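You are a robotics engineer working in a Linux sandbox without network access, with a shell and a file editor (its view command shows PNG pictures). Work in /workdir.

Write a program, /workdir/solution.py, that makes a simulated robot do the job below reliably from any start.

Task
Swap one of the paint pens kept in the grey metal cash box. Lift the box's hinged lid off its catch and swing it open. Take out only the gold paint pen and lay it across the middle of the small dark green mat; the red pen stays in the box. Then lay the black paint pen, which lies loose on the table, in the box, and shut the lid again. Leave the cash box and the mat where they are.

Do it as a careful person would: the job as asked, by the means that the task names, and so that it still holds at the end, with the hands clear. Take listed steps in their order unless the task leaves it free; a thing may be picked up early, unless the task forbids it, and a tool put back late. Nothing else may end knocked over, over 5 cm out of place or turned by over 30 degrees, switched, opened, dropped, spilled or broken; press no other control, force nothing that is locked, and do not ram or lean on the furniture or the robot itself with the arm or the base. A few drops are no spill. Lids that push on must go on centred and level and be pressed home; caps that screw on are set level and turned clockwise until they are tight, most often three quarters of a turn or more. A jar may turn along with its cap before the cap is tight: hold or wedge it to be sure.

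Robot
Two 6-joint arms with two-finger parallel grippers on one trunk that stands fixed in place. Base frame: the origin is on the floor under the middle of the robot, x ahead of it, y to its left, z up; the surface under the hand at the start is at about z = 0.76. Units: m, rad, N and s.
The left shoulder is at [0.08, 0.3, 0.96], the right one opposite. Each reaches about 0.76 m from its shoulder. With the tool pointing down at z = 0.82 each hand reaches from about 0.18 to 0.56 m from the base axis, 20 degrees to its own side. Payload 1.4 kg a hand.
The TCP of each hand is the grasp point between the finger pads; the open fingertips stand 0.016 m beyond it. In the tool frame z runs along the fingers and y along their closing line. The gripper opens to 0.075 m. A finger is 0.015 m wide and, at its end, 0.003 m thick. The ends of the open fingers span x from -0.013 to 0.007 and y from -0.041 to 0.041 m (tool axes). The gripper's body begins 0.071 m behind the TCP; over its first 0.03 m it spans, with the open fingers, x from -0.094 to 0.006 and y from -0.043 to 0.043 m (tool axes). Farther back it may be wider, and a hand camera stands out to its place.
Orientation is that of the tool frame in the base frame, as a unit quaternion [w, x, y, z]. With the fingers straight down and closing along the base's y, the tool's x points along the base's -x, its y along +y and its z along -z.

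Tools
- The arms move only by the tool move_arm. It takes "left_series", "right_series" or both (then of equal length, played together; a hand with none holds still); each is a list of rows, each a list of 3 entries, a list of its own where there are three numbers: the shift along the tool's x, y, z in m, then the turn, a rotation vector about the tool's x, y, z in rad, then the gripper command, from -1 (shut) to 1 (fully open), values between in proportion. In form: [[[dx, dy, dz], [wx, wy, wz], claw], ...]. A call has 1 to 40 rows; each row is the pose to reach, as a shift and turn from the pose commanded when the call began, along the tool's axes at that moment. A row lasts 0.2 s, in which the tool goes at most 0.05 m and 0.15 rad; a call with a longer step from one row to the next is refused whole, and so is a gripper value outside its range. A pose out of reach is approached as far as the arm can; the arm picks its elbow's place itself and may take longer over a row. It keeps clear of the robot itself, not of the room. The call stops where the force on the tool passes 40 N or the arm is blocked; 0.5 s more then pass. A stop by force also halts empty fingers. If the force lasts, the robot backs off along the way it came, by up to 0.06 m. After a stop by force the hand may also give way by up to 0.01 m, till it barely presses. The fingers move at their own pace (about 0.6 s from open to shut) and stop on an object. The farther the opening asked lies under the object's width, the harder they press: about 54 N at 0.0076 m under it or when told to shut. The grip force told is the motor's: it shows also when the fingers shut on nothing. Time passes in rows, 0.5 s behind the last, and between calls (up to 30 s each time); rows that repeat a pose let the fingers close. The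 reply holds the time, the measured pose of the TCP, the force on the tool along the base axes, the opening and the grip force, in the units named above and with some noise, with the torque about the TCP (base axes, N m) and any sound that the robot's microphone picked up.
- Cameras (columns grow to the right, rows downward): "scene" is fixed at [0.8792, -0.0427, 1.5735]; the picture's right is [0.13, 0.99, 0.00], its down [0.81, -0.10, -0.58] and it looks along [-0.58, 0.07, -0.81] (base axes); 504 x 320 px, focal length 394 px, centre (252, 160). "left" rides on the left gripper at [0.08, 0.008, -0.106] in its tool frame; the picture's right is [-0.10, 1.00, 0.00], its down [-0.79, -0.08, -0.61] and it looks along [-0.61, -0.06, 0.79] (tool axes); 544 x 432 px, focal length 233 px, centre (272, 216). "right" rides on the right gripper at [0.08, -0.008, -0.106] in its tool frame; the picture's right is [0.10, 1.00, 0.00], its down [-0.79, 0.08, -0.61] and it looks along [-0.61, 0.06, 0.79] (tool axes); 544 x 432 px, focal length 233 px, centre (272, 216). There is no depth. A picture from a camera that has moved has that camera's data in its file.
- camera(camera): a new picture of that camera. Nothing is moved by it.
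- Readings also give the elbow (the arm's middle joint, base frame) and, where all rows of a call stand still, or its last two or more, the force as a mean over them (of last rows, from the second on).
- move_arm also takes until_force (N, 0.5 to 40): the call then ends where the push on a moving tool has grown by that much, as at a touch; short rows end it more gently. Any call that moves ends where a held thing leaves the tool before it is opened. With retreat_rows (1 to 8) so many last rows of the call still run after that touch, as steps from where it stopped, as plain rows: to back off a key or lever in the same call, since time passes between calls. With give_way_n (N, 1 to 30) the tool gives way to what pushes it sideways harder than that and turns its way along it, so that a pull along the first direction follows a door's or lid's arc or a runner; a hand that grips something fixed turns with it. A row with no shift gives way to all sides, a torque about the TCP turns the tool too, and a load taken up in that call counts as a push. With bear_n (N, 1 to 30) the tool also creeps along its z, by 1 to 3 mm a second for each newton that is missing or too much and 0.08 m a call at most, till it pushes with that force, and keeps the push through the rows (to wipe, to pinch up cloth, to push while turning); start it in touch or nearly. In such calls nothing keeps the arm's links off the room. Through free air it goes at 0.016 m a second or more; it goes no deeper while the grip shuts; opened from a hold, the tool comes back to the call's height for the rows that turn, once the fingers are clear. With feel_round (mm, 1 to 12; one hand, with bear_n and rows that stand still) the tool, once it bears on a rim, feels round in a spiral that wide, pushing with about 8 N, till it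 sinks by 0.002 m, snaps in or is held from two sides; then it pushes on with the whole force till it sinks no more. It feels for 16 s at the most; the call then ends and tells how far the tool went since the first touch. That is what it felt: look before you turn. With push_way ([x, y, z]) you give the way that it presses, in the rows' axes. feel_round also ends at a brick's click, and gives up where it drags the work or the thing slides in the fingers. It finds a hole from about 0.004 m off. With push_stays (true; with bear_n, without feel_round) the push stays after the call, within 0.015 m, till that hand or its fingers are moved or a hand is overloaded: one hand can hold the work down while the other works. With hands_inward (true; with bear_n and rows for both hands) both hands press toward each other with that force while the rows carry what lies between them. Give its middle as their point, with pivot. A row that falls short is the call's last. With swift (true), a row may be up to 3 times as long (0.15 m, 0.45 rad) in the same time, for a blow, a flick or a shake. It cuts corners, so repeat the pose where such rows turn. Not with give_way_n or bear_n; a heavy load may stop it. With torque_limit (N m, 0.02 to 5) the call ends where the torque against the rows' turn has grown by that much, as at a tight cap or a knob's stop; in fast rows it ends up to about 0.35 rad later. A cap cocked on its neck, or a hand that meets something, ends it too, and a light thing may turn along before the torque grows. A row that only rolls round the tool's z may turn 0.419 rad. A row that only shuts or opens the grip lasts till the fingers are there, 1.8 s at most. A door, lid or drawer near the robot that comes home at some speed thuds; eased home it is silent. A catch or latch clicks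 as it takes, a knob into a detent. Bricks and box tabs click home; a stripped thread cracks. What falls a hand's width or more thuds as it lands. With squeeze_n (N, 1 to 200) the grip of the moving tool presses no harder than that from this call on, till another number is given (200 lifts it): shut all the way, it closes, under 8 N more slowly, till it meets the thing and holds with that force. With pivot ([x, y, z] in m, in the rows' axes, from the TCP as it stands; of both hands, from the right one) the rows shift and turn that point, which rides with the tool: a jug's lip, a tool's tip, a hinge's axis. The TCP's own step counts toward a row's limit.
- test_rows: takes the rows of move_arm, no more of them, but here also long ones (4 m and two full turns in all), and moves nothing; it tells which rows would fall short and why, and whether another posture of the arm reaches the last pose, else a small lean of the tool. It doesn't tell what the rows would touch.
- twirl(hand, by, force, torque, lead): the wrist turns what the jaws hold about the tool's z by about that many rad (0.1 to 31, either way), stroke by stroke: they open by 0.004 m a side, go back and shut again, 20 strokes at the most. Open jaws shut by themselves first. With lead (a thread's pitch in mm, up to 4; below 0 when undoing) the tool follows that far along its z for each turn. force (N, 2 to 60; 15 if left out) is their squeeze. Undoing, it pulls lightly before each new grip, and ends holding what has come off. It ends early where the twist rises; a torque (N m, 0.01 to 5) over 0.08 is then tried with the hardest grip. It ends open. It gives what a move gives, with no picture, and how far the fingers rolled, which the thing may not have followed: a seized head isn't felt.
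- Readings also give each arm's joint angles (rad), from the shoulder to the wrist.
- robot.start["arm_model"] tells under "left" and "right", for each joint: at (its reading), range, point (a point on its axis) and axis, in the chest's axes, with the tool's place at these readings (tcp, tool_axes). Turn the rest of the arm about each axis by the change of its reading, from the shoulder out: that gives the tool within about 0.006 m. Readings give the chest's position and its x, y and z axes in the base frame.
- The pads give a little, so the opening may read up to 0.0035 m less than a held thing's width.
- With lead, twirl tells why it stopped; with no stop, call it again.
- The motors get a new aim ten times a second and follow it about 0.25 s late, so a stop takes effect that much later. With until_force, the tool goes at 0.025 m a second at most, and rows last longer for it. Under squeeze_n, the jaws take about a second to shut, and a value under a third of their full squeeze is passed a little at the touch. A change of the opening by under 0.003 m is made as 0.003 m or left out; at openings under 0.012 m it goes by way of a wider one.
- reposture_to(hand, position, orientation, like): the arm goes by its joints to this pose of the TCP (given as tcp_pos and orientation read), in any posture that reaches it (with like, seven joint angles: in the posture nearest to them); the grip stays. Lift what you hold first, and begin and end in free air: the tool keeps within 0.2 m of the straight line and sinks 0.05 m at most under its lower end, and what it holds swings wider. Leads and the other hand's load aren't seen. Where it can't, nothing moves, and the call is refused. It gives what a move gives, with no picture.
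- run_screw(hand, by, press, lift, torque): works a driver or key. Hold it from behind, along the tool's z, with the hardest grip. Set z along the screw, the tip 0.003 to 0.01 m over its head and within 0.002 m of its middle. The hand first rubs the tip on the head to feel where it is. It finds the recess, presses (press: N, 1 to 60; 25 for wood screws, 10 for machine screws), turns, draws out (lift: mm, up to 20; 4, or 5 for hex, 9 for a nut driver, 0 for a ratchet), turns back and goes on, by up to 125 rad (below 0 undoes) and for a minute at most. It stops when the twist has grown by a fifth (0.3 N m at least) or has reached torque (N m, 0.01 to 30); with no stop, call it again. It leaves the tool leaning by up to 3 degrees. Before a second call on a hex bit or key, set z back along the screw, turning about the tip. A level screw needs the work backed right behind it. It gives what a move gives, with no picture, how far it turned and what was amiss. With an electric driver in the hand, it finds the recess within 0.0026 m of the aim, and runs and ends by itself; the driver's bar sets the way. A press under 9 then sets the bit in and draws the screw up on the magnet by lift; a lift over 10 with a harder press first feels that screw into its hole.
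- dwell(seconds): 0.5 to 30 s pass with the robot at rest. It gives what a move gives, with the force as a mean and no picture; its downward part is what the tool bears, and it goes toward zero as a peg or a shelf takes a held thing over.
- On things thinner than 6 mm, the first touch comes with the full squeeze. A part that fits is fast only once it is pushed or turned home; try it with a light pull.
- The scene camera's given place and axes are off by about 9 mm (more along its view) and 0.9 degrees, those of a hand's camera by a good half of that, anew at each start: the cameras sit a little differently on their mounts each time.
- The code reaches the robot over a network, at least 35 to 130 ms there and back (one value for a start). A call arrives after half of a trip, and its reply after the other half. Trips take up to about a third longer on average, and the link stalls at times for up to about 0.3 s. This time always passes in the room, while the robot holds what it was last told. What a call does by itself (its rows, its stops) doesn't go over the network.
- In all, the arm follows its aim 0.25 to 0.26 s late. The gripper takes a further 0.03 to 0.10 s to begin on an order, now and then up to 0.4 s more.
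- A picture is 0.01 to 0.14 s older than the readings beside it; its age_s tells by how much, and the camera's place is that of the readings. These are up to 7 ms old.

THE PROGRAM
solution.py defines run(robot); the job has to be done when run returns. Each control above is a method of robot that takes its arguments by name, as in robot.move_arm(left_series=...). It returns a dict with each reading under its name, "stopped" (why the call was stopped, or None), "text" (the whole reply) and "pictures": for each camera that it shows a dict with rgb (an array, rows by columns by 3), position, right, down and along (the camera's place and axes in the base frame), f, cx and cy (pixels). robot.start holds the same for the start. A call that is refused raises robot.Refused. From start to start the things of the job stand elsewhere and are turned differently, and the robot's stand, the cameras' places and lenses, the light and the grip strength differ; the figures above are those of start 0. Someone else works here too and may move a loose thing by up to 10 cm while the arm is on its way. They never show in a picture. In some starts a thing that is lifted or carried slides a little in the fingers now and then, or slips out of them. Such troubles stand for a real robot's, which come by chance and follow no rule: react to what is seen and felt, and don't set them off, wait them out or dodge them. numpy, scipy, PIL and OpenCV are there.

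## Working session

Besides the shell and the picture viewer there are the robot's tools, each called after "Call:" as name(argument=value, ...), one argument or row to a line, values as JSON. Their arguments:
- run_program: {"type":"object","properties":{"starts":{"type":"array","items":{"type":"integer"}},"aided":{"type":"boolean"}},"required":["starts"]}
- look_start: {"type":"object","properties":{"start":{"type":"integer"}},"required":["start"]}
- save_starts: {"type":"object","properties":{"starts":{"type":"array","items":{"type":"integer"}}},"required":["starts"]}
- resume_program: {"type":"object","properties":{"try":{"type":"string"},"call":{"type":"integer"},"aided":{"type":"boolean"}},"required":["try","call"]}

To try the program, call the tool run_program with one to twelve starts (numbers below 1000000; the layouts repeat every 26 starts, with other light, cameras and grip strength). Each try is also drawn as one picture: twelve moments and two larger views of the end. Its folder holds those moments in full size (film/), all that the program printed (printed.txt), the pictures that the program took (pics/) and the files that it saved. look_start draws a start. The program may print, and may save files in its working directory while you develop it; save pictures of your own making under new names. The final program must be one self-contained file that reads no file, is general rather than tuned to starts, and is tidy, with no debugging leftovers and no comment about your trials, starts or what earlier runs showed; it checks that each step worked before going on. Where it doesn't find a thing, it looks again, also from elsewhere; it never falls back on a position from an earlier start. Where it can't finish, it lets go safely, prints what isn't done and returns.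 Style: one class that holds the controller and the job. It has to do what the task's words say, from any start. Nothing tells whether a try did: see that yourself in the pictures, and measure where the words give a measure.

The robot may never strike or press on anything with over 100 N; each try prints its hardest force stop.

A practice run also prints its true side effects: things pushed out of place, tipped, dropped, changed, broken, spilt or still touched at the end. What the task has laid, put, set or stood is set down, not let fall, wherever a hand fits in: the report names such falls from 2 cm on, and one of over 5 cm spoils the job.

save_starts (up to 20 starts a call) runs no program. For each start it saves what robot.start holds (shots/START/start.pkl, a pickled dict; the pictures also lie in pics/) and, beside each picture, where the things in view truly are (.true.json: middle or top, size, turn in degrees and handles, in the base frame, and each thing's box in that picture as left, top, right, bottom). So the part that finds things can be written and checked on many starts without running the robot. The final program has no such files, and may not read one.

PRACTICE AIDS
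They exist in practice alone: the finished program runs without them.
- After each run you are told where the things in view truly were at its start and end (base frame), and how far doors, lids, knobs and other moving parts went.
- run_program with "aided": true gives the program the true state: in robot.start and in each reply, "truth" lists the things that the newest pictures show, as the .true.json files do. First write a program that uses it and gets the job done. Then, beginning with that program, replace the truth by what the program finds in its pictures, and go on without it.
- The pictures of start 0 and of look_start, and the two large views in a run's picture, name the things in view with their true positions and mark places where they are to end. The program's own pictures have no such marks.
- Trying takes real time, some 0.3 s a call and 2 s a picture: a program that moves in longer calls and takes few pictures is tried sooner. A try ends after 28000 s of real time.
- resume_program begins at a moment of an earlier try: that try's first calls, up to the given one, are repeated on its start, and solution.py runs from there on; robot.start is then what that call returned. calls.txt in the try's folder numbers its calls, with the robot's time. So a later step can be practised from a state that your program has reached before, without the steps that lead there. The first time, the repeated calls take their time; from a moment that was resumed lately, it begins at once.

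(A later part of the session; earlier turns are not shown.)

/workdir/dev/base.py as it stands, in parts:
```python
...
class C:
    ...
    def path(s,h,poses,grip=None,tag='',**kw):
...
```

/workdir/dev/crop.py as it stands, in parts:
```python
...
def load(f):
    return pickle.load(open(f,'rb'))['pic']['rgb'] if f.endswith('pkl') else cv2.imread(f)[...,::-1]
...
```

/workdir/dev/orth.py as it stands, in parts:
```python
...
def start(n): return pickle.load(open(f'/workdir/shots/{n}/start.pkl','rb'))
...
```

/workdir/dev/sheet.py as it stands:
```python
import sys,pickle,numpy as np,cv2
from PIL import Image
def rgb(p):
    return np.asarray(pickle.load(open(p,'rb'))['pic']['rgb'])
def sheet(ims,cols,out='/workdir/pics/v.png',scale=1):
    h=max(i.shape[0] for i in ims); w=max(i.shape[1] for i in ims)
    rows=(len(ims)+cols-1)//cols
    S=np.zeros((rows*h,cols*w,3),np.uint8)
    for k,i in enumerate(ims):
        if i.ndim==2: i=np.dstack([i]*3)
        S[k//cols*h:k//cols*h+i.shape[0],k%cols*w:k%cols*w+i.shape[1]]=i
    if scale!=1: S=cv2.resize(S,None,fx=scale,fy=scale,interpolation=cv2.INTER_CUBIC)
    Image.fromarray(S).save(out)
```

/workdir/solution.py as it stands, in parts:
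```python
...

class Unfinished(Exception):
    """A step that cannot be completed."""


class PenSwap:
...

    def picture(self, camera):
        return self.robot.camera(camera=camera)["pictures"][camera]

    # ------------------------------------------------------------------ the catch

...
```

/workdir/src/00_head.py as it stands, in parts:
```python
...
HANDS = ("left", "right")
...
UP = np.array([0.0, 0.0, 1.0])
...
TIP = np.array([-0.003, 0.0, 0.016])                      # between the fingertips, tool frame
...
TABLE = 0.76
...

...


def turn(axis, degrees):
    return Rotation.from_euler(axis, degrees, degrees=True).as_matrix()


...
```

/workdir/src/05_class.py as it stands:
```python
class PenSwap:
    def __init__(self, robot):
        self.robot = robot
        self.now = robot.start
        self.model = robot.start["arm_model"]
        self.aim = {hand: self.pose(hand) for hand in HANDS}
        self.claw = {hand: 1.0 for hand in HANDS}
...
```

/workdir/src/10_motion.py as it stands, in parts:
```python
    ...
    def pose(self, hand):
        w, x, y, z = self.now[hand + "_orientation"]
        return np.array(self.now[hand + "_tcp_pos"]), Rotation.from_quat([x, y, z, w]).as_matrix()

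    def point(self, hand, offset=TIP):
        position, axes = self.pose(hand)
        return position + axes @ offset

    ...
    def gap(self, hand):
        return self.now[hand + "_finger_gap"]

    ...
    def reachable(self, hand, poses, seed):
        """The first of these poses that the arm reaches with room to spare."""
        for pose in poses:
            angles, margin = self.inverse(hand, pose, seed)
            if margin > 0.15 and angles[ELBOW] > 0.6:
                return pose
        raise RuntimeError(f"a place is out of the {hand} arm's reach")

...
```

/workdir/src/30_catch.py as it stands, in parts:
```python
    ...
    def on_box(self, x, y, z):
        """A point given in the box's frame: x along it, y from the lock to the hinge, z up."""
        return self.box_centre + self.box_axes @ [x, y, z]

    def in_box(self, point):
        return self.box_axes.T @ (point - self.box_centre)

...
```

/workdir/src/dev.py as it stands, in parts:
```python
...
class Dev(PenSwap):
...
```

View /workdir/pics/v.png

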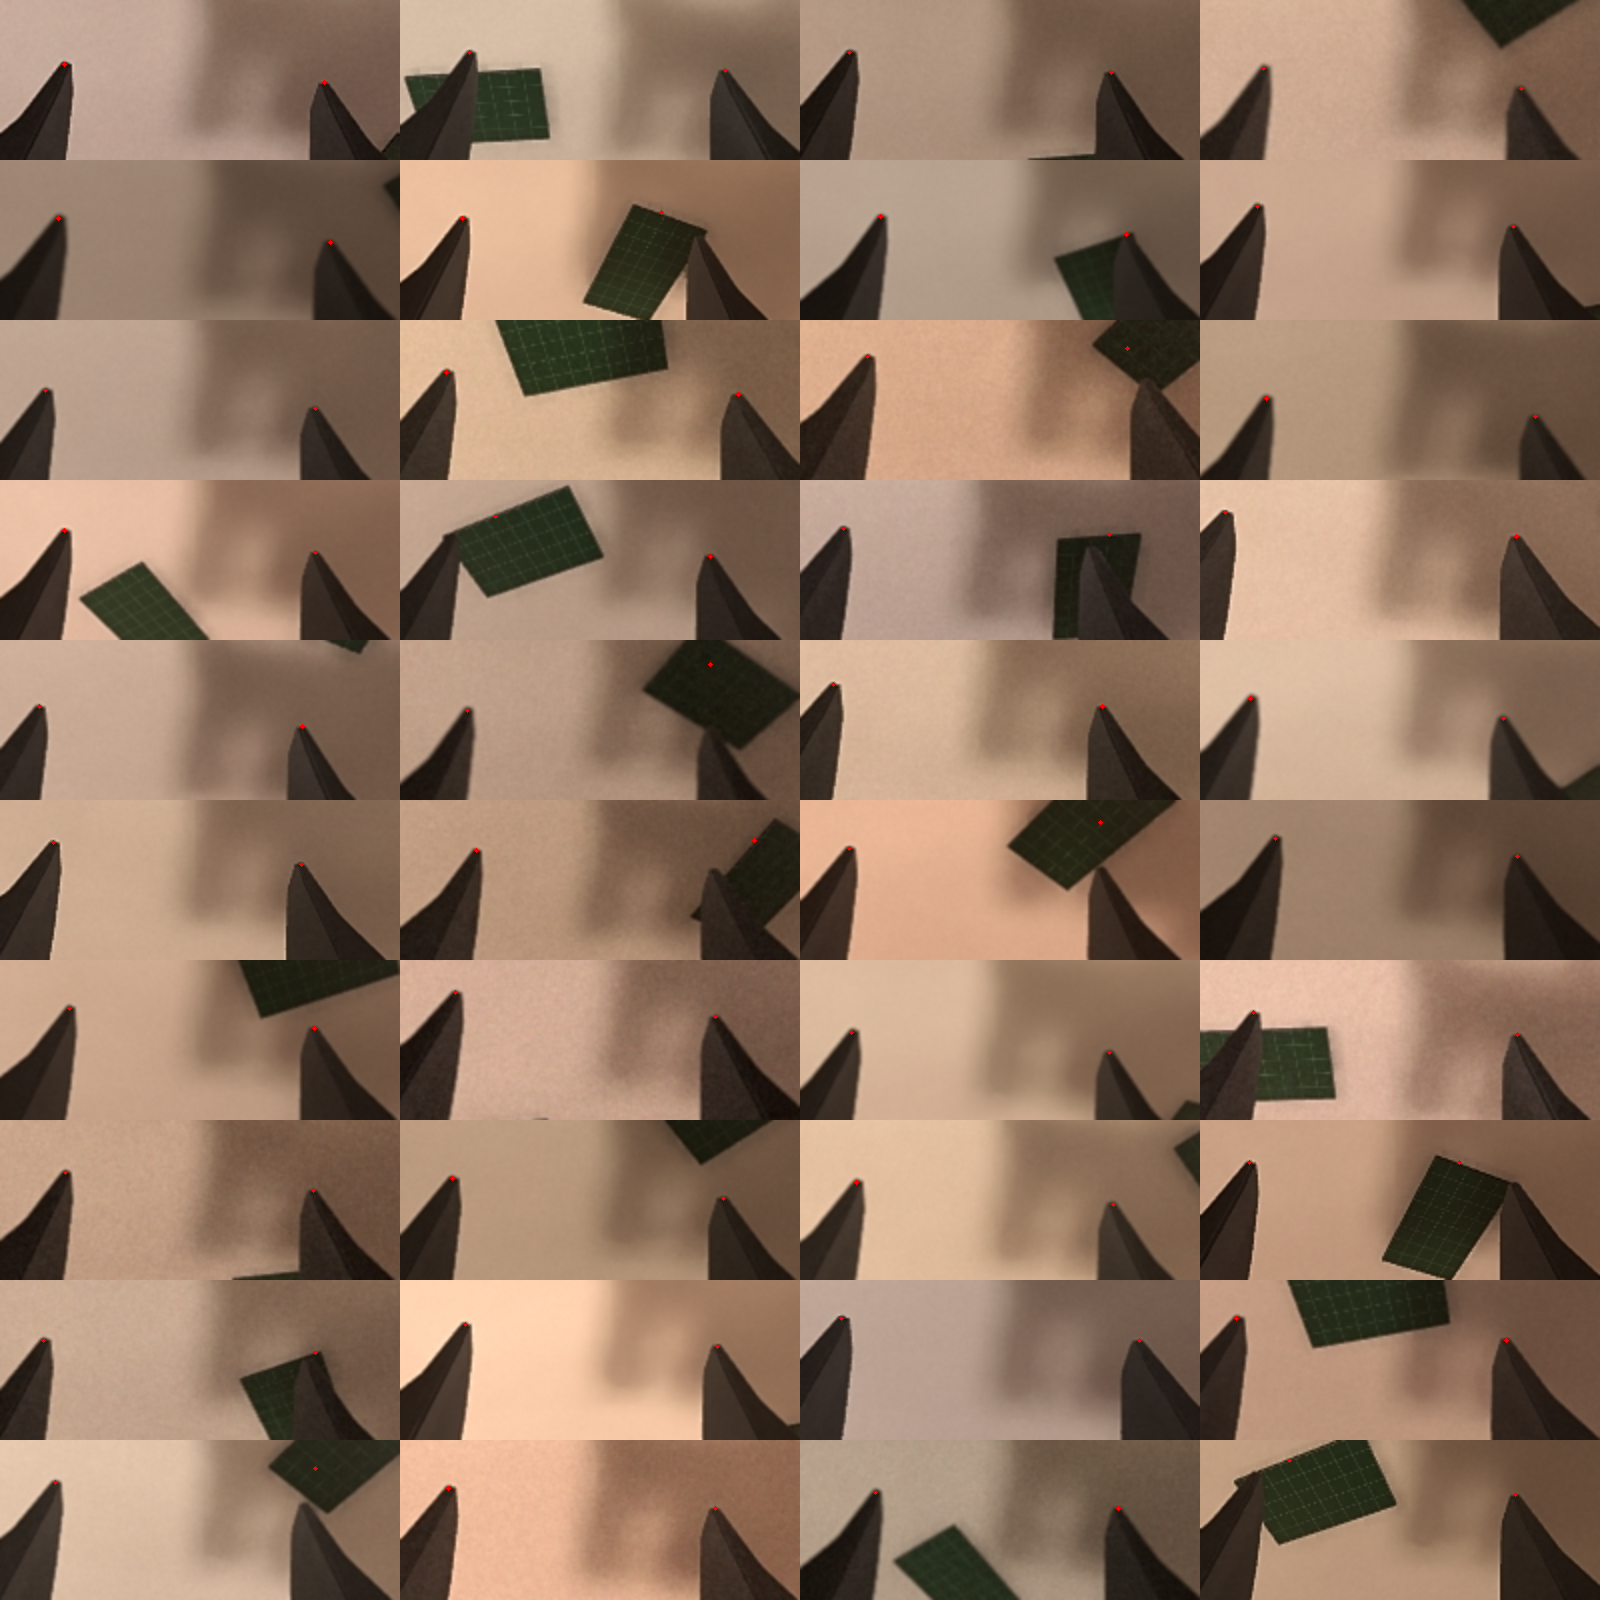

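```bash
cd /workdir/src; python - <<'E'
s=open('00_head.py').read()
head,rest=s.split('\n\ndef turn(',1)
rest='def turn('+rest
funcs,cls=rest.split('class Unfinished',1)
open('00_head.py','w').write(head+'''
PEN = 0.138                                               # a paint pen's length
PEN_HEIGHT = 0.008                                        # of a lying pen's axis over the table


'''+funcs)
open('05_class.py','w').write('''class PenSwap:
    def __init__(self, robot):
        self.robot = robot
        self.now = robot.start
        self.model = robot.start["arm_model"]
        self.aim = {hand: self.pose(hand) for hand in HANDS}
        self.claw = {hand: 1.0 for hand in HANDS}
        self.mount = np.zeros(3)                          # correction of the right camera's place

''')
for f in ('10_motion.py','30_catch.py','40_lid.py'):
    t=open(f).read().replace('Unfinished','RuntimeError')
    t=t.replace('''    def picture(self, camera):
        return self.robot.camera(camera=camera)["pictures"][camera]

''','')
    open(f,'w').write(t)
E
tail -5 10_motion.py
cat > 02_vision.py <<'E'
def block(length, width, corner, levels):
    """The corner points of a rounded block, from levels of (height, inset)."""
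    return np.array([[sx * (length / 2 - inset - dx), sy * (width / 2 - inset - dy), z]
                     for z, inset in levels for sx in (-1, 1) for sy in (-1, 1)
                     for dx, dy in ((0, corner), (0.3 * corner, 0.3 * corner), (corner, 0))])


SHUT_BOX = block(0.247, 0.168, 0.008, [(0, 0.007), (0.054, 0), (0.072, 0.001), (0.08, 0.008)])
OPEN_BOX = block(0.247, 0.168, 0.008, [(0, 0.007), (0.053, 0)])
MAT = block(0.08, 0.05, 0, [(0.002, 0)])


def finger(gap, side):
    """Points along the edges of one finger, in the tool frame."""
    return np.array([[x, side * (gap / 2 + y), TIP[2] - up] for up in np.arange(0, 0.085, 0.006)
                     for x, y in ((0.007, 0), (0.007, 0.003 + 0.4 * up), (-0.007 - 0.75 * up, 0))])


def project(view, points):
    rays = points - view["position"]
    scale = view["f"] / np.maximum(rays @ view["along"], 0.01)
    return np.stack([view["cx"] - 0.5 + scale * (rays @ view["right"]),
                     view["cy"] - 0.5 + scale * (rays @ view["down"])], -1)


def sample(image, pixels):
    return cv2.remap(image, np.float32(pixels), None, cv2.INTER_LINEAR, borderValue=np.nan)


def tints(view):
    """The logarithms of red, green and blue against the table's; NaN where the hand hides the view."""
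    image = cv2.GaussianBlur(np.float32(view["rgb"]), (0, 0), 0.7) + 6
    low, high = np.percentile(image[..., 1], [80, 95])
    image /= np.median(image[(image[..., 1] >= low) & (image[..., 1] <= high)], axis=0)
    if "hidden" in view:
        image[view["hidden"]] = np.nan
    return np.moveaxis(np.log(image), 2, 0)


def evidence(view, colour):
    """For each pixel, from -1 to 1, whether it has this colour."""
    red, green, blue = tints(view)
    if colour == "grey":
        lit = np.clip((green + 1.35) / 0.3, 0, 1)
        return lit * np.clip((blue - red - 0.12 * green - 0.085) / 0.05, -1, 1)
    return np.clip({"green": (green - red - 0.15) / 0.12,
                    "gold": np.minimum(green - blue - 0.35, red - green + 0.05) / 0.15,
                    "red": (red - green - 0.55) / 0.2,
                    "black": np.minimum((-green - 1.15) / 0.3, (0.25 - abs(green - red)) / 0.1)}[colour], -1, 1)


def from_above(view, score, centre, reach, pitch):
    """The score as it lies on the level plane through the centre, and the points of that plane."""
    steps = np.arange(-reach, reach, pitch)
    points = centre + np.stack(np.meshgrid(steps, steps, [0.0]), -1)[:, :, 0]
    return np.nan_to_num(sample(score, project(view, points))), points


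def best_patch(view, score, centre, reach, length, width):
    """The rectangle near the centre that stands out most: its contrast, middle and yaw."""
    pitch = min(width / 6, length / 25)
    plan, points = from_above(view, score, centre, reach + length / 2, pitch)
    steps = pitch * np.arange(-round(0.7 * length / pitch), round(0.7 * length / pitch) + 1)
    x, y = np.meshgrid(steps, steps)
    near = np.linalg.norm(points - centre, axis=2) < reach
    best = (-np.inf,)
    for yaw in range(-90, 90, 5):
        c, s = np.cos(np.radians(yaw)), np.sin(np.radians(yaw))
        beyond = np.maximum(abs(c * x + s * y) - length / 2, abs(c * y - s * x) - width / 2)
        inside, around = beyond < 0, (beyond > 0.002) & (beyond < 0.002 + 0.1 * length)
        match = cv2.filter2D(plan, -1, np.float32(inside / inside.sum() - around / around.sum()) / 2)
        spot = np.unravel_index(np.argmax(np.where(near, match, -1)), match.shape)
        best = max(best, (match[spot], yaw, spot))
    return best[0], points[best[2]], best[1]


def fit_outline(view, solid, centre, yaw, steps):
    """Shift and turn a solid on the table until its outline lies on edges: contrast, centre, yaw."""
    red, green, blue = tints(view)
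    shade = 3 * (blue - red) - green
    centre = np.r_[centre[:2], TABLE]
    for step in steps:
        corners = solid @ turn("z", yaw).T
        hull = cv2.convexHull(np.float32(project(view, centre + corners)), returnPoints=False)[:, 0]
        rim, inward = [], []
        for a, b in zip(corners[hull], np.roll(corners[hull], -1, 0)):
            du, dv = project(view, centre + b) - project(view, centre + a)
            count = round(np.linalg.norm(b - a) / 0.005)
            rim += [a + (b - a) * (i + 0.5) / count for i in range(count)]
            inward += [np.array([-dv, du]) / np.hypot(du, dv)] * count
        width = max(step * view["f"] / np.linalg.norm(centre - view["position"]), 1.0)
        soft = cv2.GaussianBlur(shade, (2 * round(width) + 1,) * 2, 0.6 * width)
        shifts = step * np.stack(np.meshgrid(range(-6, 7), range(-6, 7), [0]), -1).reshape(-1, 1, 3)
        best = (-np.inf,)
        for swing in np.degrees(step * np.arange(-4, 5) / np.abs(solid).max()):
            pixels = project(view, centre + shifts + rim @ turn("z", swing).T)
            inner, outer = (sample(soft, pixels + side * width * np.array(inward)) for side in (1, -1))
            contrast = np.tanh(np.nan_to_num(inner - outer) / 0.5).mean(1)
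            best = max(best, (contrast.max(), swing, np.argmax(contrast)))
        centre, yaw = centre + shifts[best[2], 0], yaw + best[1]
    return best[0], centre, yaw


def find_pen(view, colour, centre, reach):
    """The two ends of what shows of a pen near the centre, the one nearer the camera first."""
    score = evidence(view, colour)
    contrast, middle, yaw = best_patch(view, score, centre, reach, PEN, 0.012)
    if contrast < 0.3:
        return None
    plan, points = from_above(view, score, middle, 0.7 * PEN, 0.001)
    along = turn("z", yaw)[:, 0]
    for _ in range(2):
        band = np.abs((points - middle) @ np.cross(UP, along)) < 0.01
        pieces = cv2.morphologyEx(np.uint8(band & (plan > 0)), cv2.MORPH_CLOSE, np.ones((7, 7)))
        count, labels, stats, _ = cv2.connectedComponentsWithStats(pieces)
        if count < 2:
            return None
        body = points[labels == 1 + np.argmax(stats[1:, cv2.CC_STAT_AREA])]
        middle = body.mean(0)
        along = np.linalg.svd(body - middle, full_matrices=False)[2][0]
    ends = middle + np.outer(np.percentile((body - middle) @ along, [0.2, 99.8]), along)
    return ends[np.argsort(np.linalg.norm(ends - view["position"], axis=1))]


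E
cat > 20_sight.py <<'E'
    # ------------------------------------------------------------------ sight

    def picture(self, camera):
        return dict(self.robot.camera(camera=camera)["pictures"][camera])

    def hand_view(self, view=None):
        """A picture from the right hand, with its camera's place corrected and the gripper masked."""
        view = dict(view or self.picture("right"))
        position, axes = self.pose("right")
        view["position"] = view["position"] + axes @ self.mount
        hidden = np.zeros(view["rgb"].shape[:2], np.uint8)
        plate = np.array([[x, y, z] for x in (-0.094, 0.008) for y in (-0.075, 0.075) for z in (-0.062, -0.1)])
        for part in (finger(self.gap("right"), -1), finger(self.gap("right"), 1), plate):
            cv2.fillConvexPoly(hidden, cv2.convexHull(np.int32(project(view, position + part @ axes.T))), 1)
        view["hidden"] = cv2.dilate(hidden, np.ones((7, 7))) > 0
        return view

    def fit_mount(self, view, dark):
        """Correct the right camera's place by where the open fingertips show; true if they fit."""
        position, axes = self.pose("right")
        tips = position + np.array([[0.003, -0.039, TIP[2]], [0.003, 0.039, TIP[2]]]) @ axes.T
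        labels = cv2.connectedComponents(cv2.morphologyEx(np.uint8(dark), cv2.MORPH_CLOSE, np.ones((3, 3))))[1]
        seen = []
        for u, v in np.int32(project(view, tips)):
            window = labels[v - 30:v + 45, u - 30:u + 30]
            if not window[-5:].any():
                return False
            rows, columns = np.nonzero(window == 1 + np.bincount(window[-5:].ravel())[1:].argmax())
            seen.append([u - 30 + columns[rows < rows.min() + 3].mean(), v - 30.5 + rows.min()])
        fit = least_squares(lambda shift: (project(view, tips - axes @ shift) - seen).ravel(), np.zeros(3))
        if np.abs(fit.fun).max() > 2 or np.linalg.norm(fit.x) > 0.035:
            return False
        self.mount = fit.x
        return True

E
cat > ../dev/v4.py <<'E'
import sys; sys.path[:0]=['/workdir/dev','/workdir/src']
from sheet import *; from orth import start
from off import *
np.set_printoptions(precision=1,suppress=True,linewidth=200)
ims=[]
for r in ['042_start9','047_start18','047_start25','047_start10']:
    s=start(int(r.split('start')[1])); c=Dev.__new__(Dev); c.now=s; c.mount=np.zeros(3)
    dark=evidence(s['pictures']['right'],'black')>0
    d=pickle.load(open(f'/workdir/runs/{r}/02_right.pkl','rb'))
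    if r.endswith('10'): dark&=evidence(d['pic'],'black')>-0.5
    print(r,c.fit_mount(s['pictures']['right'],dark),c.mount*1000)
    for n in ['02_right','04_right','05_right']:
        d=pickle.load(open(f'/workdir/runs/{r}/{n}.pkl','rb')); c.now=d; c.box_centre,c.box_axes=d['box']
        v=c.hand_view(d['pic']); tip=c.in_box(c.point('right'))
        im=np.asarray(v['rgb']).copy(); im[v['hidden']]//=2; im[v['hidden'],2]+=60
        q,bc,by=fit_outline(v,OPEN_BOX,c.box_centre,0,(0.004,0.002))
        cv2.polylines(im,[cv2.convexHull(np.int32(project(v,OPEN_BOX@turn('z',by).T+bc)))],True,(0,255,0),1)
        print(' ',n,'tip',tip*1000,'box %.2f'%q,c.in_box(bc)[:2]*1000,round(by,1),end=' ')
        for col in ('gold','red'):
            e=find_pen(v,col,c.on_box(0,0,0.010),0.1)
            if e is None: print(col,None,end=' '); continue
            print(col,np.array([c.in_box(p)[:2] for p in e]).ravel()*1000,end=' ')
            cv2.polylines(im,[np.int32(project(v,e))],False,(0,255,255),1)
        print(); ims.append(im)
    print('  true',[(t['name'],(np.array(t['centre'][:2])-c.box_centre[:2])*1000,t['yaw']) for t in (d['truth']['things'] if isinstance(d['truth'],dict) else d['truth']) if t['name'] in('cash box',) and 'centre' in t])
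sheet(ims,3)
E
cd /workdir; python dev/v4.py
```

```text
    def set_gap(self, hand, gap, **options):
        self.claw[hand] = float(np.clip(gap / 0.0375 - 1, -1, 1))
        self.play({hand: [self.aim[hand]] * 3}, **options)

042_start9 True [-12.1  -1.1  16.2]
  02_right tip [-50.1 -31.  112.9] box 0.45 [ 0. -2.] 0.9 gold [-103.6  -19.9   31.4  -19.4] red [-54.6  -2.6  80.4  -3.3] 
  04_right tip [-55.   -8.2  39.4] box 0.28 [ 4. -2.] 0.0 gold [-101.6  -19.7   32.4  -19.6] red [-54.6  -2.1  80.4  -2.5] 
  05_right tip [-57.  -11.1   7.5] box 0.15 [ 8. -2.] 0.0 gold [-99.6 -19.9  32.4 -20.4] red [-54.6  -2.5  79.4  -3.5] 
  true [('cash box', array([ 3., -1.]), 1.0)]
047_start18 True [-6.3  4.2  5.6]
  02_right tip [-50.5 -28.8 114.9] box 0.40 [ 4. 10.] -1.9 gold [-97.6  -9.5  36.4 -11.1] red [-51.5   8.2  86.4   5.8] 
  04_right tip [-55.   -7.9  38.6] box 0.27 [ 4. 16.] -1.9 gold [-65.6 -12.2  38.4 -13.7] red [-50.6   6.   87.7   4. ] 
  05_right tip [-64.  -19.6  14. ] box 0.13 [6. 2.] -1.9 gold [-26.6 -14.3  39.4 -15.5] red [-25.6   4.3  88.4   1.7] 
  true [('cash box', array([4. , 0.6]), 2.0)]
047_start25 True [-9.3  0.9 -1.3]
  02_right tip [-49.6 -30.6 111.4] box 0.31 [16. 24.] 3.7 gold [-91.6   2.7  60.4  17. ] red [-40.6  25.9 121.4  41.6] 
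  04_right tip [-54.8  -8.   39.4] box 0.13 [ 4. 20.] 3.7 gold [-85.8   0.3  65.2  13.2] red [-42.7  22.9 123.4  39. ] 
  05_right tip [-64.2 -15.1  14.9] box 0.12 [ 2. 22.] 4.6 gold [-71.5   0.3  68.6  12.9] red [-32.5  21.1 140.3  41.9] 
  true [('cash box', array([3. , 6.3]), 3.0)]
047_start10 False [0. 0. 0.]
  02_right tip [-50.2 -29.7 113.7] box 0.40 [-6.  6.] -0.9 gold [-113.6   -7.7   26.5  -12. ] red [-61.6   8.5  79.4   3.6] 
  04_right tip [-54.4  -7.8  39.8] box 0.24 [-6.  0.] -1.9 gold [-111.6  -10.4   31.5  -14.4] red [-60.6   6.4  85.1   1.8] 
  05_right tip [-56.5 -11.1   5.6] box 0.17 [-4. -4.] -2.8 gold [-110.6  -11.    33.5  -16. ] red [-60.6   5.6  60.3   1.7] 
  true [('cash box', array([ 5. , -2.3]), -2.0)]
```

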